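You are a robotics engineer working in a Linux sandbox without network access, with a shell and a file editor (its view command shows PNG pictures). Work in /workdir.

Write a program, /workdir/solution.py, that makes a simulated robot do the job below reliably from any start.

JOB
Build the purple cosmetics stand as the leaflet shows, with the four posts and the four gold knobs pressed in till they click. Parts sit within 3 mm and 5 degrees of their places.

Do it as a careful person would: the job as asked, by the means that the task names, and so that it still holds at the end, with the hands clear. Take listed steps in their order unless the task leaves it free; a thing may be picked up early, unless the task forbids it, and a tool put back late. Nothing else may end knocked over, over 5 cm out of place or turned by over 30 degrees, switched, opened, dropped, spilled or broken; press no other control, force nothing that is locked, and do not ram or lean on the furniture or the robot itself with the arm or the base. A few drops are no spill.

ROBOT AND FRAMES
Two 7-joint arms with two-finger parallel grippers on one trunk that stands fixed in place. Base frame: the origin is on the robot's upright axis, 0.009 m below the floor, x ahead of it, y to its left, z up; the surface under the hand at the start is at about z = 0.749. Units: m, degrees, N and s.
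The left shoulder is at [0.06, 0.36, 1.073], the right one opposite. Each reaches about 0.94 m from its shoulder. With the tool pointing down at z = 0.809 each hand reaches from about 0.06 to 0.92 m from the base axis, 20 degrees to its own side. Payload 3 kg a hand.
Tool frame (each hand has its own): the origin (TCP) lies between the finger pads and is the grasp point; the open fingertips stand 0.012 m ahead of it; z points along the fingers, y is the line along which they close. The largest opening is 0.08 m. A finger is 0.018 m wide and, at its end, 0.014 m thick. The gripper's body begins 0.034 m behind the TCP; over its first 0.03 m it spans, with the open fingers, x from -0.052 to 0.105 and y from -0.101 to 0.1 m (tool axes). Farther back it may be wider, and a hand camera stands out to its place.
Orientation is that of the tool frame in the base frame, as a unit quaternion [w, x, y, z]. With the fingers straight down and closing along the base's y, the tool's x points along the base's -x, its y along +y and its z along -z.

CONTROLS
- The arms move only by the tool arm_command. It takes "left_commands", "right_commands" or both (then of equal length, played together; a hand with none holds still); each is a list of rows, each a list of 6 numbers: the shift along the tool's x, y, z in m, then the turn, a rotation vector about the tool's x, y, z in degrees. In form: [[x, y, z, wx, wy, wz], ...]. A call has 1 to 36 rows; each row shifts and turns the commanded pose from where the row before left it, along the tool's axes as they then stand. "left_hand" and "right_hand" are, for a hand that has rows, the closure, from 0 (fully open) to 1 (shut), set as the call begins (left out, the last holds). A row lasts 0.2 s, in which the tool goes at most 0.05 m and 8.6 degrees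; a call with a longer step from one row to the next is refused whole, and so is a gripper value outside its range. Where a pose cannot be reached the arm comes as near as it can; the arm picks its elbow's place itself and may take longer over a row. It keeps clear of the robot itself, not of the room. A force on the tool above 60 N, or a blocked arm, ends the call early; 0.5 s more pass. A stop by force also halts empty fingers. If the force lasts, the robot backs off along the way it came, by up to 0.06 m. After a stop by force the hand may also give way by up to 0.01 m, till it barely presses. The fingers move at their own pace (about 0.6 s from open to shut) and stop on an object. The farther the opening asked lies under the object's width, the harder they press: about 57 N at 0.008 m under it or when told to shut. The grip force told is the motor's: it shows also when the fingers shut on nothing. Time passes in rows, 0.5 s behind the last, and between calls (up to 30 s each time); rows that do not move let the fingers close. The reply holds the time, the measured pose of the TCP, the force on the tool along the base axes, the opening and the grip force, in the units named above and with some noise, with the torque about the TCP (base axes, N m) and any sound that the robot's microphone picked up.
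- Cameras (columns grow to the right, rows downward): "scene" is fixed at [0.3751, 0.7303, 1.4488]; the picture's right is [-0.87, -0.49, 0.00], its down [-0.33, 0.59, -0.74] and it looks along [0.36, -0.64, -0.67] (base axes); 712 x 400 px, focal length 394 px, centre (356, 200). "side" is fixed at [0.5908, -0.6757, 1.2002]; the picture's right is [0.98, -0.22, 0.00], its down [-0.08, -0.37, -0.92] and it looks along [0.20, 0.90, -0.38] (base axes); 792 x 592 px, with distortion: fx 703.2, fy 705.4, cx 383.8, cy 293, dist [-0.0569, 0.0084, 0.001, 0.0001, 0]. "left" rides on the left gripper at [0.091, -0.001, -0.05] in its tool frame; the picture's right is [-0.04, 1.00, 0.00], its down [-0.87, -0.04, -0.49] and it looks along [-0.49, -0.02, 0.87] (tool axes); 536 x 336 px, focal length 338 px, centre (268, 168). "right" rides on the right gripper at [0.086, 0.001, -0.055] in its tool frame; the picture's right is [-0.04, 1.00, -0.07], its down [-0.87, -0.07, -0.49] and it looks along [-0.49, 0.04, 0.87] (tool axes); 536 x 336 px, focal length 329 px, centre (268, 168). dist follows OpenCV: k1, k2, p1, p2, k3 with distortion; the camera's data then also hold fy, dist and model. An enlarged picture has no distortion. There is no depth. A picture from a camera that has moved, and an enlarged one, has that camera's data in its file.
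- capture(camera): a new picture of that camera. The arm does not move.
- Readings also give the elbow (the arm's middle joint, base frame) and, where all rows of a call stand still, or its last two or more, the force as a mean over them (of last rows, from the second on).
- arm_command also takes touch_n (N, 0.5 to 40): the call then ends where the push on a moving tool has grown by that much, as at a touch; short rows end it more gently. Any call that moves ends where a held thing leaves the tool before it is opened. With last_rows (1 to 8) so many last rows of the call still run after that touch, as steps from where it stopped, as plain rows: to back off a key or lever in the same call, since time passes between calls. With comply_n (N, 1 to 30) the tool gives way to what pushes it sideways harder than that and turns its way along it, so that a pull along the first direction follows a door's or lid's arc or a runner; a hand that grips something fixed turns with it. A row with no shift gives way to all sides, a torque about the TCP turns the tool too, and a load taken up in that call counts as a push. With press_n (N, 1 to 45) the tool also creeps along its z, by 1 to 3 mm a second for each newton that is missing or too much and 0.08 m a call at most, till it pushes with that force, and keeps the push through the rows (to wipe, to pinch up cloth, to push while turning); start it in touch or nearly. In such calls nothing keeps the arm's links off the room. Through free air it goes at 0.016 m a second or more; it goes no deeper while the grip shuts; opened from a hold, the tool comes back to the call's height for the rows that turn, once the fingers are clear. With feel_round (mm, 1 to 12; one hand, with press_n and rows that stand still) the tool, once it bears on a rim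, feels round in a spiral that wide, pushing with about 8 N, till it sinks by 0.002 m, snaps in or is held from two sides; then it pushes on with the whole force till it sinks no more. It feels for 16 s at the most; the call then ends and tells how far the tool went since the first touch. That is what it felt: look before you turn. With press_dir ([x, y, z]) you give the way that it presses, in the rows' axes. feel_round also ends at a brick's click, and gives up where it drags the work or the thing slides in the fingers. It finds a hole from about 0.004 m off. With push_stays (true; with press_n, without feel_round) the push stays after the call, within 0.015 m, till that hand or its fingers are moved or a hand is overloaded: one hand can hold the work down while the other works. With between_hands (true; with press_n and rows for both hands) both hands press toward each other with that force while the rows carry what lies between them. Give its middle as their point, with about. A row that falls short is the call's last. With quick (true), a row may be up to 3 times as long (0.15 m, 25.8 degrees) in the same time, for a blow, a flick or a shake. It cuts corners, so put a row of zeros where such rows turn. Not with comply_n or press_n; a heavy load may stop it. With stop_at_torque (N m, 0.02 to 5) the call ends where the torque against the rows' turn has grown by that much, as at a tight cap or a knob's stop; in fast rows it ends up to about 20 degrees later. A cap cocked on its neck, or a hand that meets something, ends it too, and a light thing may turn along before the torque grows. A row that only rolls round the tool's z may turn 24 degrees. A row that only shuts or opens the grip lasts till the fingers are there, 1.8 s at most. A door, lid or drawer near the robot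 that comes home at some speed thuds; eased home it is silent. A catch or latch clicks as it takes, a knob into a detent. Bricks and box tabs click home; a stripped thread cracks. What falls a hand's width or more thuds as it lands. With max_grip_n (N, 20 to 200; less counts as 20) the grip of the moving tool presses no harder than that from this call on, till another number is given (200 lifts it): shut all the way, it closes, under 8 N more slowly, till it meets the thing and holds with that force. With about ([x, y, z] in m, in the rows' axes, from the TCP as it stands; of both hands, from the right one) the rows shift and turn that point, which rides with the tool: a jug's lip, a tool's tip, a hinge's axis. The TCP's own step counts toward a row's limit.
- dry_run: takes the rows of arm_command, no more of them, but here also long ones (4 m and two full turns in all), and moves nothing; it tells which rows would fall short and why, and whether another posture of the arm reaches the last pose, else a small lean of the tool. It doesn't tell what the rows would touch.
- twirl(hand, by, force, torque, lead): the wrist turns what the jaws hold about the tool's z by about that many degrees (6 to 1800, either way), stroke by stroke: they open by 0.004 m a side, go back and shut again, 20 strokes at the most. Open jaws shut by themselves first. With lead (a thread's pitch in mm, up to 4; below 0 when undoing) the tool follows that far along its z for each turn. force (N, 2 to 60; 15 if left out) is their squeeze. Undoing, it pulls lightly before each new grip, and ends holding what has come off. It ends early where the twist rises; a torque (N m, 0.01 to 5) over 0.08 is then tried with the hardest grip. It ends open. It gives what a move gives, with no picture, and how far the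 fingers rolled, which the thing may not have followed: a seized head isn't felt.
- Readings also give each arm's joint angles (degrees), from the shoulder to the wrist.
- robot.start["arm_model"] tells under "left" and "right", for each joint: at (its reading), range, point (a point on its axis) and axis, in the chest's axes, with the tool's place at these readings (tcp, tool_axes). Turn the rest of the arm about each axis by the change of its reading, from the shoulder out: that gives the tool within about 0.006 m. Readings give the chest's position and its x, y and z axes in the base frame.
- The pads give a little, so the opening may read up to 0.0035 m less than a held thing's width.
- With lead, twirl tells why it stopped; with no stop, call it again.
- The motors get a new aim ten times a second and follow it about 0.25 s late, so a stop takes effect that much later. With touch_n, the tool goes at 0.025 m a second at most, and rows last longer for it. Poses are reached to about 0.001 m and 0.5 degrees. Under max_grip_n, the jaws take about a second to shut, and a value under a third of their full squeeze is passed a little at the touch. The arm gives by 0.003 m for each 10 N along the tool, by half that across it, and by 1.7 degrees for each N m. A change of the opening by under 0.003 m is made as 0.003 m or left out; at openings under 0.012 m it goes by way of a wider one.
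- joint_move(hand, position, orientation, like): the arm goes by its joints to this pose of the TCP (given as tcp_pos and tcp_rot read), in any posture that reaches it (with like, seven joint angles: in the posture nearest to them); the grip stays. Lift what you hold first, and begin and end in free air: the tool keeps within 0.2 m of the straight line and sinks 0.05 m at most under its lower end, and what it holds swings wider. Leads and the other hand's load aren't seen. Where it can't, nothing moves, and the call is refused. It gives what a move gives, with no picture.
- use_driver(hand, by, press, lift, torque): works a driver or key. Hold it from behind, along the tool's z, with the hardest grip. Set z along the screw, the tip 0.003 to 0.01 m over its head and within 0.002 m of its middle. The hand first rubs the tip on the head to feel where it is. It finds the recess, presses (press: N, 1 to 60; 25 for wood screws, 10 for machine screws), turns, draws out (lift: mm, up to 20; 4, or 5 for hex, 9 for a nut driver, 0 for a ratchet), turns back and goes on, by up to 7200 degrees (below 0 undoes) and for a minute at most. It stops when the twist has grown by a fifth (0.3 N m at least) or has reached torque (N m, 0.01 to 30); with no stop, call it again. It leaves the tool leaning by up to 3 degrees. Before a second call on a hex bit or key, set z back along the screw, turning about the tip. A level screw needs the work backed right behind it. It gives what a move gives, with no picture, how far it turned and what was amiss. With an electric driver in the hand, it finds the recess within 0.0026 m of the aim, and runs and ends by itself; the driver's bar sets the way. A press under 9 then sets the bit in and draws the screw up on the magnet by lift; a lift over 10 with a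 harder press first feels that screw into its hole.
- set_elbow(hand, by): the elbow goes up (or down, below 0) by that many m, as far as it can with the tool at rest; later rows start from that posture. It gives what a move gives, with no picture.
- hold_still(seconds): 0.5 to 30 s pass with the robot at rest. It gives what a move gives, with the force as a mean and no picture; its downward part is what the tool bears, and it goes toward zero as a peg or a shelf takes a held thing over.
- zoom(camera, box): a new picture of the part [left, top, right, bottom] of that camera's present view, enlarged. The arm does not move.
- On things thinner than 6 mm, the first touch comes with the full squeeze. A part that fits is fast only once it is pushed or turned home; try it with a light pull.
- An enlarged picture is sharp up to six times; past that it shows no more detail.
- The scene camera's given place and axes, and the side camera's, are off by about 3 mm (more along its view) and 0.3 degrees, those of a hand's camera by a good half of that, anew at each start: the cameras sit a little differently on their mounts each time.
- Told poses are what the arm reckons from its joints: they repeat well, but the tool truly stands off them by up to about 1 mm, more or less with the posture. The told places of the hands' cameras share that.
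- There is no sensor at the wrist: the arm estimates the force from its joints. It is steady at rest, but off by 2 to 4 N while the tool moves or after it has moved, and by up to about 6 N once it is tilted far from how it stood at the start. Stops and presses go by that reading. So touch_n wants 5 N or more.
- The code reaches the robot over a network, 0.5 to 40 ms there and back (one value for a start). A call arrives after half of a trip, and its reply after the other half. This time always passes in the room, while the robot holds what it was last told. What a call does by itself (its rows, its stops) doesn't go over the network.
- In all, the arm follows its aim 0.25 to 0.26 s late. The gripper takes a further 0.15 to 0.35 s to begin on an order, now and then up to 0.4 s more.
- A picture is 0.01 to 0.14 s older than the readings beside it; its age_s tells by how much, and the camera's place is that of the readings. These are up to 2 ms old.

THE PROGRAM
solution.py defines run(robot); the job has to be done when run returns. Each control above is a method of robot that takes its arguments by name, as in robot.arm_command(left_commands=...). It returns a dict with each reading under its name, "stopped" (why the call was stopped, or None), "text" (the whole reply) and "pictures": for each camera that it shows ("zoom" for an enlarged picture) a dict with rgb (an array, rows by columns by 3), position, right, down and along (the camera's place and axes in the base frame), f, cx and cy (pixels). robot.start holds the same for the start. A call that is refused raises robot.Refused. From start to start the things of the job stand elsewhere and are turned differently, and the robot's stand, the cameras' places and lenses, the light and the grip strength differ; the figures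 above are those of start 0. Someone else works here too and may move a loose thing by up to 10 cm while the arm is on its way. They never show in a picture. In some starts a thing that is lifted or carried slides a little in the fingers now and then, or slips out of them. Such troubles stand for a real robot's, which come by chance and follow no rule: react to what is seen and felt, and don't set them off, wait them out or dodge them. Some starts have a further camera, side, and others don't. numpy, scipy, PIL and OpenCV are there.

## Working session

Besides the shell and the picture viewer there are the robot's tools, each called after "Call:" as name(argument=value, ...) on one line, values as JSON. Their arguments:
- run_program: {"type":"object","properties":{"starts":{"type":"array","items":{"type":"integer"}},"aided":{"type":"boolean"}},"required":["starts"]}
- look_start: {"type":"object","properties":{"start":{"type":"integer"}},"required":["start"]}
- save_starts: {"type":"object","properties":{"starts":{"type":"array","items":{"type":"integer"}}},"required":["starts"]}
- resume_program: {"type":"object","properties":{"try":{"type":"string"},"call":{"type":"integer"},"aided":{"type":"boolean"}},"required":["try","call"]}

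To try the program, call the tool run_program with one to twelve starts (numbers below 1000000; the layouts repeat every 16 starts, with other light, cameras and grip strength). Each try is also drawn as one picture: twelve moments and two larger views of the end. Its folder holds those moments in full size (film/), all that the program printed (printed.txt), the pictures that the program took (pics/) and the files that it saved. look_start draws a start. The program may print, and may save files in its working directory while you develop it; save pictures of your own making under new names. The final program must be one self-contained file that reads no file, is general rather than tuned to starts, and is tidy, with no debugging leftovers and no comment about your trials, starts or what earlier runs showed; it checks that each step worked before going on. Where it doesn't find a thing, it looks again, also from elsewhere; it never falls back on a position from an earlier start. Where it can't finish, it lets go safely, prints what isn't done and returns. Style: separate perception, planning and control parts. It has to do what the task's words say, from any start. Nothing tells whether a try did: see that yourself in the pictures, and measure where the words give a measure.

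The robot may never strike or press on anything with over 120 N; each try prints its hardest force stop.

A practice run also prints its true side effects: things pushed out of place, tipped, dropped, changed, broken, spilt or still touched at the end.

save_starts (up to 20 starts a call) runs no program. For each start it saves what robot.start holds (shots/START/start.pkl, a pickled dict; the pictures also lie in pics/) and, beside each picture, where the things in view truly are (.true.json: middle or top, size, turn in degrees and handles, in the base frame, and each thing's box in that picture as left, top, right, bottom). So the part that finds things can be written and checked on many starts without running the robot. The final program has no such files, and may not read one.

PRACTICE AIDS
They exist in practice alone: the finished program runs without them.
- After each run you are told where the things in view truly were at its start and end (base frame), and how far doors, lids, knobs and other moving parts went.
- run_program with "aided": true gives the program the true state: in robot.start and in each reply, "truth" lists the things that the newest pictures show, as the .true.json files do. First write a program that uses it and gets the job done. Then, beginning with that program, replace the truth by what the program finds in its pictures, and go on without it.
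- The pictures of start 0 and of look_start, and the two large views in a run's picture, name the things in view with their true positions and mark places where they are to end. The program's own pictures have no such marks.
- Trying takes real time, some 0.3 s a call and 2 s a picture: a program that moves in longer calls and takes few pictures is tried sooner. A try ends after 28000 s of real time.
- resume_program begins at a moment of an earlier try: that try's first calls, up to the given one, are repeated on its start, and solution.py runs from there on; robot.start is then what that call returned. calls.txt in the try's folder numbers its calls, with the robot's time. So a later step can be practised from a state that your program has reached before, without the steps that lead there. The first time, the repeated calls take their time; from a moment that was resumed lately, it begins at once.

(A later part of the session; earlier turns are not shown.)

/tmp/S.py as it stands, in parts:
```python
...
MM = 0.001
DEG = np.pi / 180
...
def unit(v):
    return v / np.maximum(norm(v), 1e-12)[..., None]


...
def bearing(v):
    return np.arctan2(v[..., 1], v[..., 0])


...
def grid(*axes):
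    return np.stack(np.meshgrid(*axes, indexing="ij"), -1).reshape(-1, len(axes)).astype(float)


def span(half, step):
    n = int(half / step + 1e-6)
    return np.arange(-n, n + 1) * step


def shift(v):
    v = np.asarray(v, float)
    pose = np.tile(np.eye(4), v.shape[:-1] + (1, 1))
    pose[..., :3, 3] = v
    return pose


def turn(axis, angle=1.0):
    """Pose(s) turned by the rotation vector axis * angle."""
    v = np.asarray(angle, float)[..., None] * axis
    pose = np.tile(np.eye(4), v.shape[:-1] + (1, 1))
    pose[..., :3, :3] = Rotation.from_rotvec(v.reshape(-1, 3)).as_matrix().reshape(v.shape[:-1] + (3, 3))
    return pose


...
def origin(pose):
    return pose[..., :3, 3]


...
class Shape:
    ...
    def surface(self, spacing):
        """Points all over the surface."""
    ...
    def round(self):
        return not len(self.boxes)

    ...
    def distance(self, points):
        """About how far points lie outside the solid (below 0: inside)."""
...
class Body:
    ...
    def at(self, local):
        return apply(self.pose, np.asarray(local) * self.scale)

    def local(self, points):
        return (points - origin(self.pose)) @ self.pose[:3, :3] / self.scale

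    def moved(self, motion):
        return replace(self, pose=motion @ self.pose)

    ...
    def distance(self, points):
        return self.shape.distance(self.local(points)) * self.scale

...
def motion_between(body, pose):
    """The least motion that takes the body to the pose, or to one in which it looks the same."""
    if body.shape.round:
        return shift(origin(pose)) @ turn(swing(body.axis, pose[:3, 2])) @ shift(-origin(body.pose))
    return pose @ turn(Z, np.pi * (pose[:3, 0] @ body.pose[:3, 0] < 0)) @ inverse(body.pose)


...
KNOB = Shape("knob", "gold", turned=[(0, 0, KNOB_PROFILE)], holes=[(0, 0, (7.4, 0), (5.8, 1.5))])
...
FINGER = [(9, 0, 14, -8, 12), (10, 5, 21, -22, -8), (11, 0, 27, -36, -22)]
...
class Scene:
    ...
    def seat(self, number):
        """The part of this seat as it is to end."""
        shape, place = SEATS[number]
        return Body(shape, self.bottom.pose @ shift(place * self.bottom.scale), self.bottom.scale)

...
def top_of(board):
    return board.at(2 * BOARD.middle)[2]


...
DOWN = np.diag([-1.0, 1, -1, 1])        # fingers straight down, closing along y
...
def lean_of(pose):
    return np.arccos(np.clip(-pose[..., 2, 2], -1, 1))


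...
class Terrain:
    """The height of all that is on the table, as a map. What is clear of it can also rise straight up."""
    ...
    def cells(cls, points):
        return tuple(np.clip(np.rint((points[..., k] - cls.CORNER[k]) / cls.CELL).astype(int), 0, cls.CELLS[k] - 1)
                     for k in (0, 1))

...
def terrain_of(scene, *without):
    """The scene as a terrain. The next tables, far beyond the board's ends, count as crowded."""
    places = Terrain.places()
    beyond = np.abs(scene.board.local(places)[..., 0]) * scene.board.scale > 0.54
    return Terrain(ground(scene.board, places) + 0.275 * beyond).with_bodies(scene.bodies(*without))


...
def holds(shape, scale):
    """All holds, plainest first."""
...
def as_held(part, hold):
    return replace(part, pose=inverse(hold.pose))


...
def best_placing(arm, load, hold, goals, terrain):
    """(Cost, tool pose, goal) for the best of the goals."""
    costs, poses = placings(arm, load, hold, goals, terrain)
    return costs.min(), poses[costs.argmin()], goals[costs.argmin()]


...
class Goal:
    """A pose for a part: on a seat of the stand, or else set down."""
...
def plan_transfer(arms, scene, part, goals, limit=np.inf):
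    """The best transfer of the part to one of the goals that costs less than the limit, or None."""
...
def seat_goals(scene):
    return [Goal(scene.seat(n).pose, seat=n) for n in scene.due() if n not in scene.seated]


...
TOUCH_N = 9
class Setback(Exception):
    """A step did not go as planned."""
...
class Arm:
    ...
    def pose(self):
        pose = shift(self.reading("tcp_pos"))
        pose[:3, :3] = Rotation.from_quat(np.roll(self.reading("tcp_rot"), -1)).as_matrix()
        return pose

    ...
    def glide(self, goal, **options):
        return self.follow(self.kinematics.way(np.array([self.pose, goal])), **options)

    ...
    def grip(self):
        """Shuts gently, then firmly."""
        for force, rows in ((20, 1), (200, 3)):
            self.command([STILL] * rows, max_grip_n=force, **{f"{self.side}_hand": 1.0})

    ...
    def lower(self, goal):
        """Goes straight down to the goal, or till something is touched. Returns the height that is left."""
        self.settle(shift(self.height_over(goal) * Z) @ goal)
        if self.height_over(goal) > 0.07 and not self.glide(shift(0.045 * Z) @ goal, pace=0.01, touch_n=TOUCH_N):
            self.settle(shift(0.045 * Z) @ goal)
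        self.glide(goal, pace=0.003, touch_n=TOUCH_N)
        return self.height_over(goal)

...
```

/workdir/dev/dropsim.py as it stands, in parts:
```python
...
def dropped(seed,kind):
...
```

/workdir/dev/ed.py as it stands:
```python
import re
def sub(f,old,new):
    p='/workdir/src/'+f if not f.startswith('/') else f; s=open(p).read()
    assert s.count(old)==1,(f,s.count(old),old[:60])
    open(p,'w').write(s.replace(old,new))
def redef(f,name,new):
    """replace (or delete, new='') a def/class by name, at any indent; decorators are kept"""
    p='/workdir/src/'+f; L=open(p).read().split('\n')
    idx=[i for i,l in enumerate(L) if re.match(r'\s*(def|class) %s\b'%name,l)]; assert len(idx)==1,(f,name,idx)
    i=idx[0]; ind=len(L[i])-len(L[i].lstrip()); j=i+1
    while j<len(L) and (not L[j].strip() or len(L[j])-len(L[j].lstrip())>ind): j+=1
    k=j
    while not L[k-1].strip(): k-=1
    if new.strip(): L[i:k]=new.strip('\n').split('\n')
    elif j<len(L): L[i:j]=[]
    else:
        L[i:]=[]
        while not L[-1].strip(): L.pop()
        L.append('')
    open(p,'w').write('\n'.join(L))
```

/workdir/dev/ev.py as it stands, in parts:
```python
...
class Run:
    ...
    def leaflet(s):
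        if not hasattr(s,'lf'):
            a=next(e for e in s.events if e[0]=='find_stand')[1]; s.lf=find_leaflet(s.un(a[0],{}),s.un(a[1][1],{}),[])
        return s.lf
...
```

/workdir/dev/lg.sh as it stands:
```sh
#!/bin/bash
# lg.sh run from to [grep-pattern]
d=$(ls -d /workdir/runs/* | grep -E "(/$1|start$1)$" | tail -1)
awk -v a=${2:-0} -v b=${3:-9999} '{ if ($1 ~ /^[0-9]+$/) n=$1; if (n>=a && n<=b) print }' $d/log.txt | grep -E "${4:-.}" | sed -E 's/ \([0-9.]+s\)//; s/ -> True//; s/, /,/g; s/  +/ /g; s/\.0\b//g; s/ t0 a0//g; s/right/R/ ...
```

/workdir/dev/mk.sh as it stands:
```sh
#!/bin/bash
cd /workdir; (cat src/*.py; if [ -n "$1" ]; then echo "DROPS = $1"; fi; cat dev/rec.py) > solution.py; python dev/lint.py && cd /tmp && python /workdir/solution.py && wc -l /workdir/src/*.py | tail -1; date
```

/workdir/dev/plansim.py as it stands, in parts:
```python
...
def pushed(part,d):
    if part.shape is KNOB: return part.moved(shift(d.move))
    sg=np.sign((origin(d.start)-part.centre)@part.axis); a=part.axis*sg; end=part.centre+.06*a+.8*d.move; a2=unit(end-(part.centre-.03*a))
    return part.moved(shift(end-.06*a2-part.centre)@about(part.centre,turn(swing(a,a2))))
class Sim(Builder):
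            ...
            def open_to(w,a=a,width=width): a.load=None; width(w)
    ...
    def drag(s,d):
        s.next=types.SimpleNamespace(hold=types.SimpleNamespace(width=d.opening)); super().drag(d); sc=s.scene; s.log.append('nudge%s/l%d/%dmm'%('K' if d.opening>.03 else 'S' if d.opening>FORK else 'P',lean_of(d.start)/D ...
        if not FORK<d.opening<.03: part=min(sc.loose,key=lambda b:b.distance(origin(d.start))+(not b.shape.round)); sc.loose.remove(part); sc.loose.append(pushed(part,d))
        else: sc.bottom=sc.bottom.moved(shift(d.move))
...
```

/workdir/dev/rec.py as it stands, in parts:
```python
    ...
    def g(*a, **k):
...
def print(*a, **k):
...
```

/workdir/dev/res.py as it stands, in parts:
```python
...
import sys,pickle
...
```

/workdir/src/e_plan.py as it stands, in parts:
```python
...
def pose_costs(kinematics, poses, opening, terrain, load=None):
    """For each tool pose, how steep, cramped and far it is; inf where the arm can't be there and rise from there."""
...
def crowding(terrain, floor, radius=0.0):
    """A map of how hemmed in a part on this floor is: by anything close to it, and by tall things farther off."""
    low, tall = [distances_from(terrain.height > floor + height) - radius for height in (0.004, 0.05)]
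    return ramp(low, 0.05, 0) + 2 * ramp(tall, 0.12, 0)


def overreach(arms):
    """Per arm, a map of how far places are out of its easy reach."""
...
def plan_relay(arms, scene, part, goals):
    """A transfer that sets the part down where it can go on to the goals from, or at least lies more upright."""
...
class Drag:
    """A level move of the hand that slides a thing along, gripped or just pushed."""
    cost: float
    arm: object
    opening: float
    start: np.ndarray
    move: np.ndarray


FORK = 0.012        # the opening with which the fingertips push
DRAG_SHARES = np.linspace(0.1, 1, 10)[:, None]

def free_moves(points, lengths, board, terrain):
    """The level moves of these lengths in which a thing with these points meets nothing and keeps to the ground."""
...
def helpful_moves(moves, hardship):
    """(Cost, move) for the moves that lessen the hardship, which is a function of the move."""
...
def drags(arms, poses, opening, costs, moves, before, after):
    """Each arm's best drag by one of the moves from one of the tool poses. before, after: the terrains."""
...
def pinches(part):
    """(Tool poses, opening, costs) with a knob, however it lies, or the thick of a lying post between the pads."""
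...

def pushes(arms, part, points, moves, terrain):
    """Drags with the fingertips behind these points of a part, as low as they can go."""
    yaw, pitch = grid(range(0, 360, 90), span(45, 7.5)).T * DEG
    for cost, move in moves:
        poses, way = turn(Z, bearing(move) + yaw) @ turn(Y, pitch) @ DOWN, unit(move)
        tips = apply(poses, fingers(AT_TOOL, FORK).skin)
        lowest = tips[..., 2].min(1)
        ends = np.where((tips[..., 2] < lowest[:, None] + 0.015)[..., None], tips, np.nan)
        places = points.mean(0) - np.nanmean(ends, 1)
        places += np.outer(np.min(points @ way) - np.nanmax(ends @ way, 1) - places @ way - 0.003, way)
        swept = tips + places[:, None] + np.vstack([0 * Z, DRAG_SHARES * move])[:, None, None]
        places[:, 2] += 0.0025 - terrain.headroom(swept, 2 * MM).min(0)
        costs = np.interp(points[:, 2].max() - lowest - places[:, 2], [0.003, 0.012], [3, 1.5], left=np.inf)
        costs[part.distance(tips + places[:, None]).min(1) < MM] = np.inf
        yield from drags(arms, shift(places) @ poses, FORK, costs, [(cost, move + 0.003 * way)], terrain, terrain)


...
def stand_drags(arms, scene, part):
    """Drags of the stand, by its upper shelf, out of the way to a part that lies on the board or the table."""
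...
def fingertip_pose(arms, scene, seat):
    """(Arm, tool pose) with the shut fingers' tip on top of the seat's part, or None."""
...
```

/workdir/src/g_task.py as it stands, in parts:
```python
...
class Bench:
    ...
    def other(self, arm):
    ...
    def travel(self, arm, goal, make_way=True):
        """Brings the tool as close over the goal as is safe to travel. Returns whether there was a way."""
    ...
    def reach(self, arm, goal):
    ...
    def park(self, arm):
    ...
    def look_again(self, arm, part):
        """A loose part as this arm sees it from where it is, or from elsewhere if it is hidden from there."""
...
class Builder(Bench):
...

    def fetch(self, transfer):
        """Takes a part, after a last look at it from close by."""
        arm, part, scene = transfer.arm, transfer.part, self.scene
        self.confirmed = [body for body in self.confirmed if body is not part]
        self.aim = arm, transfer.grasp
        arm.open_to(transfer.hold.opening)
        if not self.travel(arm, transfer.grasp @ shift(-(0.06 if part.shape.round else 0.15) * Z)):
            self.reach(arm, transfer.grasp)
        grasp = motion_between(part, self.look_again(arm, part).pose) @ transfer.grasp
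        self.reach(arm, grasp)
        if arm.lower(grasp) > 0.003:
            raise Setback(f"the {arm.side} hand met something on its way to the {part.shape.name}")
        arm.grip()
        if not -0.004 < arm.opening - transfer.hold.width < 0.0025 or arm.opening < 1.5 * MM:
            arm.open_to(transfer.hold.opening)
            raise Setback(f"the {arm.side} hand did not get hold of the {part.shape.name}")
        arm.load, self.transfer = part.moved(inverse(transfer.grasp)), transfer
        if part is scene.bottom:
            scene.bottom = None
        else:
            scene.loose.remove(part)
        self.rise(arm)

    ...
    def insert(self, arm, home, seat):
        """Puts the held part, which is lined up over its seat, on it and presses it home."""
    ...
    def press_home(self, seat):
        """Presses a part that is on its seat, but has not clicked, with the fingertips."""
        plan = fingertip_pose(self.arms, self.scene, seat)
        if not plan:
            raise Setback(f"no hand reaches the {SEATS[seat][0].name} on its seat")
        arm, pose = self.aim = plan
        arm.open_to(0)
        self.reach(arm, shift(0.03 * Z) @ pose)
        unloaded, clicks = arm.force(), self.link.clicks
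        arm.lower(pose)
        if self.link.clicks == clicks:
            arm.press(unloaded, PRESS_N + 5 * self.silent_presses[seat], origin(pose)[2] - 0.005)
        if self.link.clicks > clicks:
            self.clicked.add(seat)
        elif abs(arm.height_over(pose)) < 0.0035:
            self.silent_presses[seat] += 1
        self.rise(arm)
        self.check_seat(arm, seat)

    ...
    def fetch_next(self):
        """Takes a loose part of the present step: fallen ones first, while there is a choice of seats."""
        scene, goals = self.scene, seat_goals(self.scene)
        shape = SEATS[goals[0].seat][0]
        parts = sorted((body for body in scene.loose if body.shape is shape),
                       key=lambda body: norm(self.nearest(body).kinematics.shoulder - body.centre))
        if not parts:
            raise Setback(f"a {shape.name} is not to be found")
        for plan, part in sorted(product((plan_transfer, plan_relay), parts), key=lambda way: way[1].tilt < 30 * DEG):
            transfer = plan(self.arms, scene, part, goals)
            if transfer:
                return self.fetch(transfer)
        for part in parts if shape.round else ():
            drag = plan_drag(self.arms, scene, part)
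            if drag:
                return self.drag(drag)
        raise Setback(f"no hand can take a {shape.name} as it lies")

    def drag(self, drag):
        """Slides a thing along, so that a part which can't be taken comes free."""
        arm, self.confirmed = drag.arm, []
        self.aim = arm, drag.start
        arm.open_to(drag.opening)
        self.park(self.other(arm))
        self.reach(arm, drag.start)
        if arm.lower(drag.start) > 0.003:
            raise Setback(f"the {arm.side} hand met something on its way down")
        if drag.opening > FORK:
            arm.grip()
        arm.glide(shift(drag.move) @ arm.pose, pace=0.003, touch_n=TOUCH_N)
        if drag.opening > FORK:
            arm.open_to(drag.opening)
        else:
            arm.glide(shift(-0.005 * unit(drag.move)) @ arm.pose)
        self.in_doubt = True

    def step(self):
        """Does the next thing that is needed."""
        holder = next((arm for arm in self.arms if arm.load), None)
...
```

```bash
cd /workdir/dev; python - <<'E'
from ed import *
sub('e_plan.py','''    """A level move of the hand that slides a thing along, gripped or just pushed."""
    cost: float
    arm: object
    opening: float
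    start: np.ndarray
    move: np.ndarray


FORK = 0.012        # the opening with which the fingertips push
''','''    """A level move of the hand that slides a thing along: gripped, pushed, or with the fingertips on its top."""
    cost: float
    arm: object
    opening: float
    start: np.ndarray
    move: np.ndarray
    part: Body = None       # the thing, unless it is the stand


FORK, SHUT = 0.012, 0.0     # the openings with which the fingertips push, and bear on a top
''')
sub('e_plan.py','''def pushes(arms, part''','''def fingertip_poses(part, off_middle):
    """Tool poses with the tip of the shut fingers on the part's top, and their costs."""
    points = part.at(part.shape.surface(1.3 * MM))
    top = points[points[:, 2] > points[:, 2].max() - 0.4 * MM].mean(0)
    half_width, _, _, _, tip = FINGER[0]
    yaw, pitch, x, y = grid(range(0, 360, 15), span(45, 15), span(4 * off_middle, 4), span(7 * off_middle, 7)).T
    bearing_spots = np.column_stack([np.where(pitch, -half_width * np.sign(pitch), x), y, 0 * y + tip]) * MM
    poses = shift(top) @ turn(Z, yaw * DEG) @ turn(Y, pitch * DEG) @ DOWN @ shift(-bearing_spots)
    return poses, lean_of(poses) + np.hypot(x, y) / 15


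def pushes(arms, part''')
redef('e_plan.py','fingertip_pose','''
def plan_press(arms, scene, seat):
    """(Arm, tool pose) with the shut fingers' tip on top of the seat's part, or None."""
    poses, plain = fingertip_poses(scene.seat(seat), off_middle=False)
    costs = plain + [pose_costs(arm.kinematics, poses, SHUT, terrain_of(scene, seat)) for arm in arms]
    which, k = np.unravel_index(costs.argmin(), costs.shape)
    return (arms[which], poses[k]) if np.isfinite(costs.min()) else None
''')
sub('g_task.py','fingertip_pose(self.arms','plan_press(self.arms')
sub('g_task.py','arm.open_to(0)','arm.open_to(SHUT)')
redef('e_plan.py','plan_drag','''
def part_drags(arms, scene, part):
    """Drags after which a knob, or an end of a post, lies nearer or more in the open."""
    terrain, skin = terrain_of(scene, part), part.at(part.shape.surface(5 * MM))
    hardship = crowding(terrain, skin[:, 2].min()) + 120 * overreach(arms).min(0) ** 2
    along = (skin - part.centre) @ part.axis
    for points in [skin] if part.shape is KNOB else [skin[along > 0.045], skin[along < -0.045]]:
        core = points - 0.2 * (points - points.mean(0)) * (1, 1, 0)
        moves = helpful_moves(free_moves(core, (0.02, 0.04, 0.07), scene.board, terrain),
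                              lambda move: hardship[Terrain.cells(points + move)].mean())
        yield from pushes(arms, part, points, moves, terrain)
        if part.shape is KNOB:
            yield from drags(arms, *pinches(part), moves, terrain, terrain)
            rolling = [(cost + 2 * abs(np.cross(part.axis, unit(move))[2]), move) for cost, move in moves]
            poses, costs = fingertip_poses(part, off_middle=True)
            yield from drags(arms, poses, SHUT, costs + 1.5, rolling, terrain, terrain)


def plan_drag(arms, scene, part):
    """The best drag, of the part or of the stand, that makes the part easier to take; or None."""
    options = [replace(drag, part=part) for drag in part_drags(arms, scene, part)]
    if part.skin[:, 2].max() < top_of(scene.board) + 0.031:
        options += stand_drags(arms, scene, part)
    return min(options, key=lambda drag: drag.cost, default=None)
''')
sub('g_task.py','''    def fetch(self, transfer):
        """Takes a part, after a last look at it from close by."""
        arm, part, scene = transfer.arm, transfer.part, self.scene
        self.confirmed = [body for body in self.confirmed if body is not part]
        self.aim = arm, transfer.grasp
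        arm.open_to(transfer.hold.opening)
        if not self.travel(arm, transfer.grasp @ shift(-(0.06 if part.shape.round else 0.15) * Z)):
            self.reach(arm, transfer.grasp)
        grasp = motion_between(part, self.look_again(arm, part).pose) @ transfer.grasp
        self.reach(arm, grasp)
        if arm.lower(grasp) > 0.003:
            raise Setback(f"the {arm.side} hand met something on its way to the {part.shape.name}")
        arm.grip()
''','''    def approach(self, arm, part, pose):
        """Takes a last look at a part from close by. Returns the tool pose, set right for where the part is."""
        if not self.travel(arm, pose @ shift(-(0.06 if part.shape.round else 0.15) * Z)):
            self.reach(arm, pose)
        return motion_between(part, self.look_again(arm, part).pose) @ pose

    def descend(self, arm, pose):
        self.reach(arm, pose)
        if arm.lower(pose) > 0.003:
            raise Setback(f"the {arm.side} hand met something on its way down")

    def fetch(self, transfer):
        arm, part, scene = transfer.arm, transfer.part, self.scene
        self.confirmed = [body for body in self.confirmed if body is not part]
        self.aim = arm, transfer.grasp
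        arm.open_to(transfer.hold.opening)
        self.descend(arm, self.approach(arm, part, transfer.grasp))
        arm.grip()
''')
redef('g_task.py','drag','''
    def drag(self, drag):
        """Slides a thing along, so that a part which can't be taken comes free."""
        arm, self.confirmed = drag.arm, []
        self.aim = arm, drag.start
        arm.open_to(drag.opening)
        start = self.approach(arm, drag.part, drag.start) if drag.part else drag.start
        self.park(self.other(arm))
        self.descend(arm, start)
        if drag.opening == SHUT:
            arm.glide(shift(-0.002 * Z) @ arm.pose)
        elif drag.opening > FORK:
            arm.grip()
        arm.glide(shift(drag.move) @ arm.pose, pace=0.003, touch_n=TOUCH_N)
        if drag.opening == FORK:
            arm.glide(shift(-0.005 * unit(drag.move)) @ arm.pose)
        elif drag.opening > FORK:
            arm.open_to(drag.opening)
        self.in_doubt = True
''')
sub('/workdir/dev/plansim.py',"    if part.shape is KNOB: return part.moved(shift(d.move))","""    if part.shape is KNOB and d.opening==0:
        n=np.cross(part.axis,Z); c=n@d.move; return part.moved(shift(d.move-n*c+n*np.clip(c/2,-.012,.012)))
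    if part.shape is KNOB: return part.moved(shift(d.move))""")
sub('/workdir/dev/plansim.py',"else 'P',","else 'P' if d.opening else 'R',")
E
python lint.py x; (timeout 570 python dropsim.py 0 20 t > /tmp/dt0.txt &  timeout 570 python dropsim.py 20 40 t > /tmp/dt1.txt; wait); cat /tmp/dt0.txt /tmp/dt1.txt | cut -c1-190
```

```text
long []
0 t ok 48s t90 gap102 board[7, -45] r0.64 in[-26.  -3.] Rk*:6.2/l8 Rk:1.7/l30
1 t ok 60s t90 gap94 board[-22, 76] r0.76 in[-68. -42.] nudgeR/l15/40mm Lk*:7.4/l15 Rk:1.7/l30
2 t ok 71s t90 gap96 board[66, -42] r0.68 in[-52. -39.] nudgeK/l0/40mm Rk*:6.8/l0 Rk:1.6/l30
3 t ok 55s t90 gap95 board[-22, -58] r0.70 in[14. 12.] nudgeK/l0/40mm Rk*:7.1/l0 Rk:1.7/l30
4 t ok 45s t90 gap103 board[11, -106] r0.68 in[19. 31.] nudgeR/l0/40mm nudgeK/l0/20mm Lk*:7.0/l15 Rk:2.0/l45
5 t ok 55s t90 gap102 board[-27, -102] r0.64 in[19. 17.] nudgeK/l0/20mm Rk*:8.1/l17 Rk:1.7/l30
6 t ok 41s t90 gap99 board[65, -23] r0.67 in[-39.  40.] Rk*:8.7/l0 Rk:1.7/l30
7 t ok 62s t150 gap100 board[-18, -35] r0.71 in[-48.  41.] nudgeR/l0/40mm Lk*:7.4/l45 Lk:1.7/l30
8 t ok 5s t0 gap93 board[-58, -45] r0.64 in[ 55. -42.] nudgeR/l15/20mm Lk:1.6/l0
9 t ok 38s t90 gap103 board[-3, -45] r0.69 in[-38.  42.] nudgeR/l15/40mm Rk*:6.8/l0 Rk:1.7/l30
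10 t ok 32s t90 gap98 board[-48, 59] r0.81 in[71. 41.] nudgeR/l15/40mm Rk*:8.4/l0 Rk:2.4/l45
20 t ok 8s t90 gap97 board[-88, -82] r0.67 in[77. -6.] nudgeK/l8/40mm Lk:3.2/l30
21 t ok 2s t0 gap98 board[111, -46] r0.69 in[-55. -42.] Lk:3.3/l15
22 t ok 44s t180 gap92 board[94, 64] r0.70 in[ 77. -40.] nudgeR/l15/70mm Rk*:9.9/l30 Lk:3.0/l30
23 t ok 108s t180 gap102 board[-26, -112] r0.64 in[49. 32.] nudgeK/l8/40mm Rk*:9.2/l30 Lk:2.8/l45
24 t FAIL 5s t0 gap97 board[25, 47] r0.77 in[ 21. -43.] nudgeR/l15/70mm <no hand can take a knob as it lies>
25 t ok 47s t90 gap96 board[-24, 46] r0.72 in[23. 14.] Rk*:7.5/l0 Lk:1.8/l30
26 t ok 65s t90 gap95 board[70, -77] r0.58 in[-78.  28.] nudgeR/l15/40mm Rk*:7.2/l0 Lk:1.7/l30
27 t ok 10s t90 gap100 board[-50, -37] r0.68 in[ 44. -38.] nudgeK/l8/40mm Lk:2.5/l30
28 t ok 51s t90 gap104 board[87, -60] r0.73 in[-51. -24.] Rk*:7.6/l8 Rk:1.6/l30
29 t ok 49s t150 gap94 board[59, -78] r0.66 in[-54.  38.] Lk*:10.6/l16 Lk:1.6/l30
30 t ok 7s t0 gap96 board[73, -49] r0.63 in[-22. -43.] nudgeR/l15/40mm Rk:0.4/l0
31 t ok 58s t90 gap108 board[24, -102] r0.60 in[-47.  13.] Rk*:6.7/l0 Rk:1.6/l30
32 t ok 57s t90 gap95 board[50, 9] r0.74 in[15. -7.] nudgeK/l0/20mm Rk*:6.6/l0 Lk:1.7/l30
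```

```bash
cd /workdir/dev; python lint.py x; cat > /tmp/t6.py <<'E'
import sys; sys.path.insert(0,'/workdir/dev')
from dropsim import *
b,p=dropped(24,'t'); sc=b.scene
print(sc.bottom.centre,bearing(sc.bottom.pose[:3,0])/DEG,sc.seated,[origin(g.pose) for g in seat_goals(sc)],sc.leaflet.distance(origin(seat_goals(sc)[0].pose)))
d=plan_drag(b.arms,sc,p); print(d.move,d.cost); b.drag(d); p=sc.loose[0]; print(sc.bottom.local(p.centre))
print(plan_transfer(b.arms,sc,p,[Goal(p.pose)]) is not None)
T=terrain_of(sc,p)
for hold in holds(KNOB,p.scale)[:40:4]:
    print([ (round(best_placing(a,as_held(p,hold),hold,[Goal(p.pose)],T)[0],1),round(best_placing(a,as_held(p,hold),hold,seat_goals(sc),T)[0],1)) for a in b.arms])
E
python /tmp/t6.py
```

```text
long []
[ 0.7492 -0.0933  0.7703] 34.66470445306999 {0, 1, 2, 3, 4, 6, 7, 8} [array([0.7933, 0.0032, 0.9046])] 0.19503269989486932
[-0.0303  0.0631  0.    ] -2.0265463169121056
[0.0326 0.0285 0.1383]
False
[(np.float64(inf), np.float64(inf)), (np.float64(inf), np.float64(inf))]
[(np.float64(inf), np.float64(inf)), (np.float64(inf), np.float64(inf))]
[(np.float64(inf), np.float64(0.8)), (np.float64(inf), np.float64(0.8))]
[(np.float64(inf), np.float64(inf)), (np.float64(inf), np.float64(inf))]
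[(np.float64(inf), np.float64(0.4)), (np.float64(inf), np.float64(0.5))]
[(np.float64(inf), np.float64(0.3)), (np.float64(inf), np.float64(0.3))]
[(np.float64(inf), np.float64(inf)), (np.float64(inf), np.float64(inf))]
[(np.float64(inf), np.float64(inf)), (np.float64(inf), np.float64(inf))]
[(np.float64(inf), np.float64(0.6)), (np.float64(inf), np.float64(0.7))]
[(np.float64(inf), np.float64(inf)), (np.float64(inf), np.float64(inf))]
```

```bash
cd /workdir/dev; python - <<'E'
from ed import *
sub('e_plan.py','120 * overreach(arms).min(0) ** 2','900 * overreach(arms).min(0) ** 3')
E
cd ..; dev/mk.sh && (cd dev; python res.py 037_start3210 90; nohup sh -c 'python dropsim.py 24 25 t; python dropsim.py 11 20 t; python dropsim.py 33 60 t' > /tmp/dt0.txt 2>&1 &) ; sleep 20; cat /tmp/dt0.txt
```

```text
  2401 total
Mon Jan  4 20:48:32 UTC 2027
24 t FAIL 4s t0 gap97 board[25, 47] r0.77 in[ 21. -43.] nudgeR/l15/70mm <no hand can take a knob as it lies>
```

Call:
resume_program(try="037_start3210", call=417)

```text
start 3210: the program ran to its end; ended at 1567 s after 255 calls; force stops 0; side effects: none; picture: runs/040_start3210/film.png
truly, at the start (base frame, m): bottom shelf middle [0.667, -0.019, 0.764], turned -12.0 degrees; top shelf middle [0.672, 0.219, 0.764], turned -170.0 degrees; stand post middle [0.702, -0.125, 0.82], turned 98.0 degrees; stand post middle [0.799, -0.127, 0.82], turned 43.0 degrees; stand post middle [0.746, -0.188, 0.82], turned 61.0 degrees; stand post middle [0.786, -0.187, 0.82], turned 138.0 degrees; post knob middle [0.659, -0.22, 0.76], turned -94.0 degrees; post knob middle [0.907, -0.262, 0.746], turned -129.0 degrees; post knob middle [0.627, -0.145, 0.76], turned 108.0 degrees; post knob middle [0.691, -0.241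, 0.76], turned -65.0 degrees; stand board middle [0.707, 0.019, 0.747], turned -84.0 degrees
truly, at the end (base frame, m): bottom shelf middle [0.656, 0.099, 0.764], turned -13.0 degrees; top shelf middle [0.655, 0.1, 0.881], turned 167.0 degrees; stand post middle [0.579, 0.172, 0.835], turned 118.0 degrees; stand post middle [0.756, 0.132, 0.835], turned 0.0 degrees; stand post middle [0.732, 0.027, 0.835], turned 95.0 degrees; stand post middle [0.556, 0.066, 0.835], turned 155.0 degrees; post knob middle [0.732, 0.027, 0.908], turned -151.0 degrees; post knob middle [0.756, 0.132, 0.908], turned 12.0 degrees; post knob middle [0.579, 0.172, 0.908], turned 124.0 degrees; post knob middle [0.556, 0.066, 0.908], turned -41.0 degrees
Setback: the knob slipped out of the right hand.
Setback: the left hand did not get hold of the knob.
The stand is built.
```

```bash
cd /workdir; W=210 dev/lg.sh 040_start3210 0 300 ' drag |fetch|PRINT|fit_closely|set_down|insert|look_again|track knob' | head -70; cat /tmp/dt0.txt | cut -c1-170
```

```text
 2 833.7 drag Drag(R op20 P[667.1,-20.3,889.2] l0 y77.5 by [-11,119,0])
 29 906.6 #8 fit_closely knob@[889.7,-63.5,746.9] board@[707.7,18.4,742.1] t0 a-84.5 -> Fit(q0.72 n[219,277] knob@[890.5,-63.2,747.7] t89.7 a-96.8)
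 29 906.6 drag Drag(R op34 P[887.5,-63.7,756.7] l37.5 y-170 by [7,-70,0])
 33 924.5 #13 track knob@[890.5,-63.2,747.7] t89.7 a-96.8 -> Fit(q0.72 n[255] knob@[889.3,-63,747.7] t89.7 a-96.6)
 62 1003 #18 fit_closely knob@[550.3,138.2,868.1] t0 a-71.8 board@[708,18.5,742.1] t0 a-84.5 -> Fit(q0.40 n[6,82] knob@[574.8,119.7,850] t150.1 a-135.9)
 66 1014.6 #19 fit_closely knob@[550.3,138.2,868.1] t0 a-71.8 board@[708,18.5,742.1] t0 a-84.5 -> Fit(q0.48 n[107,156,268,0] knob@[565.7,127.9,856.9] t53.8 a77.3)
 70 1029.4 #20 fit_closely knob@[889.8,-132.5,746.9] board@[708,18.5,742.1] t0 a-84.5 -> Fit(q0.50 n[305,225] knob@[893.9,-132.4,753.4] t49 a5.6)
 75 1047.9 #21 fit_closely knob@[889.8,-132.5,746.9] board@[708,18.5,742.1] t0 a-84.5 -> Fit(q0.68 n[298,232,213,230] knob@[895.1,-133.4,747.3] t89.6 a-78.4)
 75 1047.9 fetch Transfer(c8.96 R knob@[895.1,-133.4,747.3] t89.6 a-78.4 hold[6,9,11.5] pitch90 op39 grasp P[894.3,-133.5,758.1] l37.5 y-168.1 goal [664,-88,759] seat None)
 79 1090.3 #26 track knob@[895.1,-133.4,747.3] t89.6 a-78.4 -> Fit(q0.75 n[237] knob@[894.3,-133.4,747.3] t89.6 a-78.3)
 85 1104.7 PRINT Setback: the knob slipped out of the R hand.
 101 1153.9 #31 fit_closely knob@[872.4,-89.5,763.3] t0 a161.9 board@[707.6,18.4,742.1] t0 a-84.5 -> Fit(q0.52 n[299,234] knob@[873.3,-91.9,761] t112 a-89.6)
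 105 1164.6 #32 fit_closely knob@[872.4,-89.5,763.3] t0 a161.9 board@[707.6,18.4,742.1] t0 a-84.5 -> Fit(q0.78 n[229,244,267,216] knob@[873.7,-91.1,760.4] t89.8 a-107.9)
 105 1164.6 fetch Transfer(c7.26 R knob@[873.7,-91.1,760.4] t89.8 a-107.9 hold[3,6,11.5] pitch90 op39 grasp P[872.4,-90.7,767] l37.5 y162.2 goal [630,-150,759] seat None)
 108 1203.3 #37 track knob@[873.7,-91.1,760.4] t89.8 a-107.9 -> Fit(q0.71 n[220] knob@[872.9,-90.6,760.4] t89.8 a-108)
 133 1249.2 set_down R P[623.2,-160.1,764] l14.5 y118.9
 154 1302.5 #44 fit_closely knob@[367,131.2,742.2] t0 a120.2 board@[707.5,18.4,742.1] t0 a-84.5 -> Fit(q0.32 n[224,174] knob@[358.4,137.1,749.9] t0.9 a63.8)
 158 1314.4 #45 fit_closely knob@[367,131.2,742.2] t0 a120.2 board@[707.5,18.4,742.1] t0 a-84.5 -> Fit(q0.25 n[224,179,274,170] knob@[351.8,135.2,737.3] t52.7 a7.4)
 162 1328.3 #46 fit_closely knob@[632,73.4,872.9] t0 a-131.1 board@[707.5,18.4,742.1] t0 a-84.5 -> Fit(q0.66 n[6,9] knob@[640.4,69.9,854.8] t113.2 a168.1)
 167 1342.6 #47 fit_closely knob@[624.6,-156.6,760.4] board@[707.5,18.4,742.1] t0 a-84.5 -> Fit(q0.76 n[220,265] knob@[622,-157.5,760.6] t89.8 a-150.6)
 167 1342.6 fetch Transfer(c1.68 L knob@[622,-157.5,760.6] t89.8 a-150.6 hold[-6,0,16] pitch60 op37 grasp P[618.1,-159.6,766.6] l29.8 y-150.6 goal [756,131,897] seat 7)
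 172 1369.1 #49 track knob@[622,-157.5,760.6] t89.8 a-150.6 -> Fit(q0.60 n[292] knob@[621.1,-158,760.6] t89.8 a-150.6)
 180 1382 PRINT Setback: the L hand did not get hold of the knob.
 195 1433.5 #54 fit_closely knob@[647.8,-78.2,763.4] t0 a-46.3 board@[707.3,18.5,742.1] t0 a-84.5 -> Fit(q0.75 n[313,223] knob@[651.8,-78,761.6] t89.6 a-68.1)
 195 1433.5 fetch Transfer(c3.91 R knob@[651.8,-78,761.6] t89.6 a-68.1 hold[-8.5,0,16] pitch45 op37 grasp P[652.4,-82.5,770.1] l45.1 y-60.8 goal [755,131,897] seat 7)
 199 1455.4 #56 track knob@[651.8,-78,761.6] t89.6 a-68.1 -> Fit(q0.46 n[215] knob@[652,-78.6,761.6] t89.6 a-68.1)
 222 1504 insert R P[756.6,122.1,913.9] l45.5 y99.4 7
 255 1566.7 PRINT The stand is built.
24 t FAIL 4s t0 gap97 board[25, 47] r0.77 in[ 21. -43.] nudgeR/l15/70mm <no hand can take a knob as it lies>
11 t ok 62s t90 gap90 board[70, -113] r0.63 in[-75. -35.] nudgeR/l15/40mm Lk*:6.2/l8 Rk:1.7/l30
12 t ok 52s t151 gap97 board[-21, -94] r0.61 in[18.  6.] Lk*:7.8/l31 Lk:1.8/l30
13 t FAIL 2s t0 gap102 board[11, -46] r0.72 in[ 29. -43.] <no hand can take a knob as it lies>
14 t ok 110s t180 gap101 board[68, -30] r0.69 in[ 52. -42.] nudgeR/l15/40mm Rk*:10.8/l30 Lk:3.4/l30
15 t ok 52s t90 gap101 board[-1, -20] r0.72 in[-14.  19.] Lk*:8.3/l0 Rk:1.8/l30
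16 t ok 9s t90 gap97 board[-34, 80] r0.79 in[74. 19.] nudgeR/l30/40mm Lk:2.6/l30
17 t FAIL 6s t151 gap103 board[-1, -95] r0.62 in[ 16. -40.] nudgeR/l0/20mm <no hand can take a knob as it lies>
18 t ok 73s t90 gap98 board[3, -49] r0.71 in[ 14. -17.] nudgeK/l0/40mm Rk*:6.3/l0 Lk:1.8/l30
19 t ok 73s t90 gap94 board[-45, -46] r0.65 in[-70.  41.] nudgeR/l0/70mm nudgeR/l15/40mm nudgeK/l0/40mm Lk*:7.3/l0 Lk:1.8/l30
33 t ok 130s t180 gap98 board[13, -26] r0.76 in[28. 43.] nudgeR/l15/40mm Rk*:12.4/l30 Rk*:5.7/l15 Rk:1.7/l30
34 t ok 68s t90 gap91 board[-17, 68] r0.77 in[61. 42.] nudgeR/l15/20mm nudgeK/l8/20mm Lk*:6.8/l0 Rk:2.1/l45
35 t ok 70s t90 gap98 board[-61, -92] r0.73 in[71.  2.] nudgeK/l15/20mm Lk*:7.3/l8 Lk:2.3/l30
36 t ok 63s t90 gap102 board[-4, -85] r0.69 in[-43.   1.] Rk*:6.0/l15 Rk:1.7/l30
37 t ok 48s t90 gap100 board[-85, -80] r0.63 in[75. -5.] Lk*:8.5/l8 Lk:1.9/l30
38 t ok 2s t0 gap98 board[-20, -75] r0.67 in[-14.   4.] Lk:1.4/l15
39 t ok 53s t90 gap99 board[5, -87] r0.65 in[15. -5.] nudgeK/l0/20mm Lk*:7.0/l8 Rk:1.7/l30
40 t ok 49s t151 gap101 board[-2, -35] r0.76 in[ 14. -31.] nudgeR/l0/40mm Rk*:7.9/l31 Lk:2.7/l45
41 t ok 12s t90 gap99 board[73, -52] r0.68 in[75. 37.] nudgeR/l15/40mm nudgeR/l0/40mm Lk:4.9/l31
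42 t ok 57s t90 gap98 board[101, 39] r0.76 in[ 81. -24.] nudgeR/l15/40mm Rk*:6.6/l15 Rk:1.7/l30
43 t ok 1s t0 gap102 board[-53, -23] r0.66 in[35. -5.] Rk:0.3/l0
44 t ok 53s t180 gap95 board[47, -80] r0.62 in[33. 43.] nudgeR/l15/40mm Rk*:10.7/l30 Lk:2.1/l30
```

```bash
cd /workdir; W=250 dev/lg.sh 040_start3210 76 85 '.' | head -20;  W=250 dev/lg.sh 040_start3210 168 180 '.' ; W=250 dev/lg.sh 040_start3210 196 255 '.' ; W=250 dev/lg.sh 037_start3202 288 301 '.'
```

```text
 78 1090.3 travel R P[858.5,-140.5,805.7] l37.5 y-168.1
 79 1090.3 #26 track knob@[895.1,-133.4,747.3] t89.6 a-78.4 -> Fit(q0.75 n[237] knob@[894.3,-133.4,747.3] t89.6 a-78.3)
 80 1092.1 travel R P[893.6,-133.4,758.1] l37.5 y-168
 81 1096.6 lower R P[893.6,-133.4,758.1] l37.5 y-168 -> -0.0005
 82 1098.3 . arm_command R [0.8942,-0.1337,0.7578] F [-2.13,1.52,-4] w 0.0227 17.4 
 83 1099.5 . arm_command R [0.8942,-0.1337,0.7578] F [-2.66,1.48,-4.52] w 0.0224 41.9 
 84 1101.2 deliver R
 85 1104.7 . arm_command R [0.7902,-0.1197,0.8128] F [0.4,-0.3,-3.5] w 0 33.4 {'stopped': 'stopped in row 13 (R hand): the held thing L the tool; the comm'}
 85 1104.7 PRINT Setback: the knob slipped out of the R hand.
 169 1359.8 travel R P[480.1,-560.1,1122.9] l0 y-0
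 171 1369.1 travel L P[592.2,-174.2,818.7] l29.8 y-150.6
 171 1369.1 travel L P[592.2,-174.2,818.7] l29.8 y-150.6
 172 1369.1 #49 track knob@[622,-157.5,760.6] t89.8 a-150.6 -> Fit(q0.60 n[292] knob@[621.1,-158,760.6] t89.8 a-150.6)
 173 1370.9 travel L P[617.3,-160.2,766.6] l29.8 y-150.6
 177 1377.4 lower L P[617.3,-160.2,766.6] l29.8 y-150.6 -> 0.0007
 178 1379.8 . arm_command L [0.6171,-0.1606,0.7664] F [-0.4,0.1,1.85] w 0.0006 0.1 
 179 1380.9 . arm_command L [0.6171,-0.1606,0.7665] F [-0.35,-0.15,1.76] w 0.0006 0 
 180 1382 PRINT Setback: the L hand did not get hold of the knob.
 198 1455.4 travel R P[662.9,-123.7,812.4] l45.1 y-60.8
 199 1455.4 #56 track knob@[651.8,-78,761.6] t89.6 a-68.1 -> Fit(q0.46 n[215] knob@[652,-78.6,761.6] t89.6 a-68.1)
 200 1457.3 travel R P[652.6,-83.1,770.1] l45.1 y-60.7
 204 1463.8 lower R P[652.6,-83.1,770.1] l45.1 y-60.7 -> -0.0003
 205 1465.8 . arm_command R [0.6526,-0.0825,0.7698] F [-1.5,-1.68,-1.56] w 0.0202 20.6 
 206 1466.9 . arm_command R [0.6526,-0.0825,0.7698] F [-1.48,-1.68,-1.54] w 0.0199 41.9 
 207 1468.3 deliver R
 208 1476.1 travel R P[756.9,123,913] l45 y100
 208 1476.1 line_up R
 210 1481.2 travel L P[676.1,247.9,1107.4] l33.8 y-61.6
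 212 1486.5 travel L P[527.2,122.3,1163.3] l33.8 y-1.6
 213 1486.5 #57 track top shelf@[655.8,98.5,881.6] t0 a167.5 -> Fit(q0.80 n[122,111,129] top shelf@[655.3,100.6,881.9] t0 a167.4)
 213 1486.5 #58 fit_in_hand knob@[753.9,130.6,989] t0.4 a-89.1 P[755.5,122.2,993.5] l45.4 y99.9 -> Fit(q0.72 n[92,82,63] knob@[753.7,132.2,988.2] t0.3 a-125.3)
 217 1494.6 lower R P[756.9,123.3,937.2] l45.2 y99.7 -> 0.0003
 219 1500 travel L P[675.7,249.7,1078.9] l33.8 y-61.6
 221 1504 travel L P[770.5,270.3,1078.9] l33.8 y-101.6
 222 1504 #59 track top shelf@[655.3,100.6,881.6] t0 a167.4 -> Fit(q0.78 n[134,160,113] top shelf@[655.6,100.1,882] t0 a167.3)
 222 1504 #60 fit_in_hand knob@[755.4,132.9,932.2] t0.3 a-125.3 P[756.4,123.1,937.1] l45.6 y99.4 -> Fit(q0.72 n[99,119,123] knob@[755.1,133.7,932.3] t0.1 a-86.2)
 222 1504 -> P[756.6,122.1,913.9] l45.5 y99.4
 222 1504 insert R P[756.6,122.1,913.9] l45.5 y99.4 7
 227 1510.7 lower R P[756.6,122.1,913.9] l45.5 y99.4 -> 0.0015
 227 1510.7 press R 12 0.9119
 228 1511.8 . arm_command R [0.7566,0.1223,0.9153] F [-1.08,-1.52,5.78] w 0.0199 42.1 
 229 1513 . arm_command R [0.7572,0.1228,0.9152] F [-1.81,-2.85,8.2] w 0.0199 41.7 
 230 1514.1 . arm_command R [0.7572,0.1226,0.9152] F [-1.93,-2.11,10.69] w 0.0199 41.1 
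 231 1515 . arm_command R [0.757,0.1225,0.9154] F [-1.9,-2.7,1] w 0.0199 42 
 233 1518.5 check_seat R 7
 235 1522.5 travel L P[676,249.2,1067.1] l33.8 y-61.6
 236 1522.5 #61 track top shelf@[655.6,100.1,881.6] t0 a167.3 -> Fit(q0.86 n[134,156] top shelf@[655.1,100.7,882.1] t0 a167.4)
 236 1522.5 #62 refine Fit(q0.79 n[217,168] knob@[754.7,132.9,910.3] t0.1 a-97) off [-0.1 -0.5 1.3] scale 0.9621
 236 1522.5 press_home 7
 238 1531.4 travel R P[480.1,-560.1,1122.9] l0 y-0
 239 1534.2 travel L P[754.8,133.4,962.1] l0 y-60
 239 1534.2 travel L P[754.8,133.4,962.1] l0 y-60
 244 1541.4 lower L P[754.8,133.4,932.1] l0 y-60 -> 0.0010
 244 1541.4 press L 50 0.9271
 245 1542.5 . arm_command L [0.7549,0.1326,0.9331] F [-2.08,0.99,7.31] w 0 33.2 
 246 1543.7 . arm_command L [0.7549,0.1326,0.933] F [-1.37,1.24,10.56] w 0 33.2 
 247 1544.8 . arm_command L [0.7548,0.1331,0.9319] F [-2.96,0.11,13.99] w 0 33.5 {'heard': 'snap'}
 248 1545.7 . arm_command L [0.7548,0.1331,0.932] F [-2,1.2,2.7] w 0 33.4 
 249 1547.1 check_seat L 7
 251 1553.8 travel R P[780.5,-18.9,1070.1] l34 y101.3
 252 1553.8 #63 track top shelf@[655.1,100.7,881.6] t0 a167.4 -> Fit(q0.86 n[138,104] top shelf@[655.6,99.9,881.9] t0 a167.2)
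 252 1553.8 #64 refine Fit(q0.72 n[183,167] knob@[755.8,132.1,908.7] t0.1 a-35.1) off [ 0.3 -0.3 -0.1] scale 0.9621
 252 1553.8 stand_clear 
 254 1560.2 travel L P[480.1,559.9,1122.9] l0 y-0
 255 1566.7 travel R P[480.1,-560.1,1122.9] l0 y-0
 255 1566.7 PRINT The stand is built.
 255 1566.7 cpu 203.058825004
 288 543.9 travel L P[613.8,-205.4,824.7] l15 y-60
 288 543.9 travel L P[613.8,-205.4,824.7] l15 y-60
 289 543.9 #61 track knob@[621.5,-218.8,762] -> Fit(q0.72 n[229] knob@[620.6,-218.5,762] t0 a146.7)
 290 545.8 travel L P[620.6,-218.5,766.7] l15 y-60
 298 557.6 lower L P[620.6,-218.5,766.7] l15 y-60 -> 0.0004
 299 560.5 . arm_command L [0.621,-0.2185,0.7671] F [-2.27,0.52,1.68] w 0 32.2 
 300 561.6 . arm_command L [0.621,-0.2185,0.7671] F [-2.28,0.51,1.68] w 0 32.2 
 301 562.9 PRINT Setback: the L hand did not get hold of the knob.
```

```bash
cd /workdir/dev; cat > /tmp/t6.py <<'E'
import sys; sys.path.insert(0,'/workdir/dev')
from dropsim import *
for seed,first in ((24,1),(13,0),(17,1)):
    b,p=dropped(seed,'t'); sc=b.scene
    if first: d=plan_drag(b.arms,sc,p); b.drag(d); p=sc.loose[0]
    print(seed,sc.bottom.local(p.centre),sc.seated,p.scale)
    terrain, skin = terrain_of(sc, p), p.at(p.shape.surface(5 * MM))
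    hardship = crowding(terrain, skin[:, 2].min()) + 900 * overreach(b.arms).min(0) ** 3
    core = skin - 0.2 * (skin - skin.mean(0)) * (1, 1, 0)
    M=free_moves(core, (0.02, 0.04, 0.07), sc.board, terrain); H=lambda move: hardship[Terrain.cells(skin + move)].mean()
    print(len(M),H(0*Z),sorted(round(float(H(m)),2) for m in M)[:5],len(helpful_moves(M,H)))
    poses,c=fingertip_poses(p,True)
    print([np.isfinite(pose_costs(a.kinematics,poses,0,terrain)).sum() for a in b.arms],[(d.cost,d.opening) for d in part_drags(b.arms,sc,p)])
E
python /tmp/t6.py; tail -n +23 /tmp/dt0.txt | cut -c1-170
```

```text
24 [0.0326 0.0285 0.1383] {0, 1, 2, 3, 4, 6, 7, 8} 0.9730268836669315
32 1.0154244976247402 [1.12, 1.13, 1.13, 1.13, 1.14] 0
[np.int64(420), np.int64(705)] []
13 [ 0.0286 -0.0427  0.1383] {0, 1, 2, 3, 4, 5, 6, 7} 1.0264797587016588
23 0.9289249117496382 [0.87, 0.87, 0.88, 0.89, 0.91] 0
[np.int64(400), np.int64(268)] []
17 [ 0.0349 -0.0415  0.1383] {0, 1, 2, 3, 4, 5, 6, 7} 1.0245074792797901
23 0.941526411854627 [0.91, 0.91, 0.91, 0.91, 0.94] 0
[np.int64(750), np.int64(1062)] []
45 t ok 69s t90 gap100 board[-11, -19] r0.76 in[-21. -26.] nudgeR/l15/20mm Rk*:6.4/l17 Lk:1.7/l30
46 t ok 109s t151 gap103 board[-27, -52] r0.64 in[-17. -17.] Lk*:13.8/l18 Lk*:5.2/l0 Lk:1.6/l30
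47 t ok 56s t90 gap98 board[-22, -128] r0.63 in[-57. -42.] nudgeR/l15/40mm Lk*:8.0/l0 Lk:1.8/l30
48 t ok 3s t0 gap99 board[17, 17] r0.77 in[-48.  19.] Rk:1.4/l15
```

```bash
cd /workdir/dev; pkill -f dropsim; python - <<'E'
from ed import *
sub('e_plan.py','for height in (0.004, 0.05)]','for height in (0.004, 0.07)]')
E
(python dropsim.py 24 25 t; python dropsim.py 13 14 t; python dropsim.py 19 20 t) & (python dropsim.py 17 18 t; python dropsim.py 31 32 k; python dropsim.py 6 7 p); wait; python - <<'E'
import cProfile,pstats
from dropsim import *
b,p=dropped(0,'t'); sc=b.scene
cProfile.runctx('plan_relay(b.arms,sc,p,seat_goals(sc))',globals(),locals(),'/tmp/prof'); pstats.Stats('/tmp/prof').sort_stats('cumtime').print_stats(14)
E
```

```text
24 t ok 7s t0 gap97 board[25, 47] r0.77 in[ 21. -43.] nudgeR/l15/40mm Rk:0.9/l15
13 t ok 8s t0 gap102 board[11, -46] r0.72 in[ 29. -43.] nudgeR/l15/40mm Lk:0.4/l0
17 t ok 68s t151 gap103 board[-1, -95] r0.62 in[ 16. -40.] nudgeR/l0/40mm Rk*:9.7/l16 Lk:2.3/l30
19 t ok 61s t90 gap94 board[-45, -46] r0.65 in[-70.  41.] nudgeR/l0/40mm nudgeR/l0/40mm Lk*:8.6/l0 Lk:1.8/l30
31 k FAIL 18s t90 gap0 board[-62, -17] r0.72 nudgeS/l0/20mm <no hand can take a knob as it lies>
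6 p ok 6s t90 gap1 board[47, 105] r0.80 nudgeS/l0/40mm Rp:2.3/l30
Mon Jan  4 21:16:30 2027    /tmp/prof

         20159902 function calls (20158810 primitive calls) in 46.953 seconds

   Ordered by: cumulative time
   List reduced from 280 to 14 due to restriction <14>

   ncalls  tottime  percall  cumtime  percall filename:lineno(function)
        1    0.000    0.000   46.963   46.963 {built-in method builtins.exec}
        1    0.000    0.000   46.963   46.963 <string>:1(<module>)
        1    0.009    0.009   46.962   46.962 /tmp/S.py:1433(plan_relay)
     6362    0.205    0.000   45.427    0.007 /tmp/S.py:1331(placings)
     6362    0.269    0.000   44.259    0.007 /tmp/S.py:1300(pose_costs)
     6120    0.012    0.000   24.335    0.004 /tmp/S.py:1342(best_placing)
     7069    0.148    0.000   20.028    0.003 /tmp/S.py:1303(<lambda>)
     3275    1.271    0.000   17.842    0.005 /tmp/S.py:1047(solve)
      636    0.007    0.000   13.075    0.021 /tmp/S.py:1310(hemmed_in)
    16131    5.690    0.000   12.915    0.001 /tmp/S.py:1125(headroom)
    25660    2.509    0.000   10.517    0.000 /tmp/S.py:1038(forward)
    35400   10.179    0.000   10.253    0.000 /tmp/S.py:105(apply)
        2    0.015    0.007   10.168    5.084 /tmp/S.py:1367(plan_transfer)
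     1908    0.092    0.000    9.476    0.005 /tmp/S.py:1074(limb)
```

```bash
cd /workdir/dev; cp -r ../src ../bak/src_ctx8a; cat > /tmp/t7.py <<'E'
import sys; sys.path.insert(0,'/workdir/dev')
from dropsim import *
b,p=dropped(31,'k'); sc=b.scene
def show(name):
    T=terrain_of(sc); h=np.clip((T.height-origin(sc.board.pose)[2])/0.2,0,1)**.5; c=Terrain.cells(sc.board.centre)
    im=(h[c[0]-130:c[0]+170,c[1]-200:c[1]+200][::-1,::-1]*255).astype(np.uint8); return cv2.resize(im,None,fx=1.5,fy=1.5)
a=show(0); print(sc.bottom.local(p.centre),sc.board.local(sc.bottom.centre),bearing(p.axis)/DEG)
d=plan_drag(b.arms,sc,p); print(d.move,d.cost); b.drag(d); print(sc.bottom.local(p.centre),plan_transfer(b.arms,sc,p,[Goal(p.pose)]) is not None)
cv2.imwrite('/tmp/m.png',np.hstack([a,show(1)]))
E
python /tmp/t7.py
```

```text
[ 0.0373 -0.0724  0.011 ] [-0.0234 -0.0891  0.03  ] 62.57453881584972
[-0.0128 -0.0153  0.    ] 0.031976226466549074
[ 0.054  -0.0823  0.011 ] False
```

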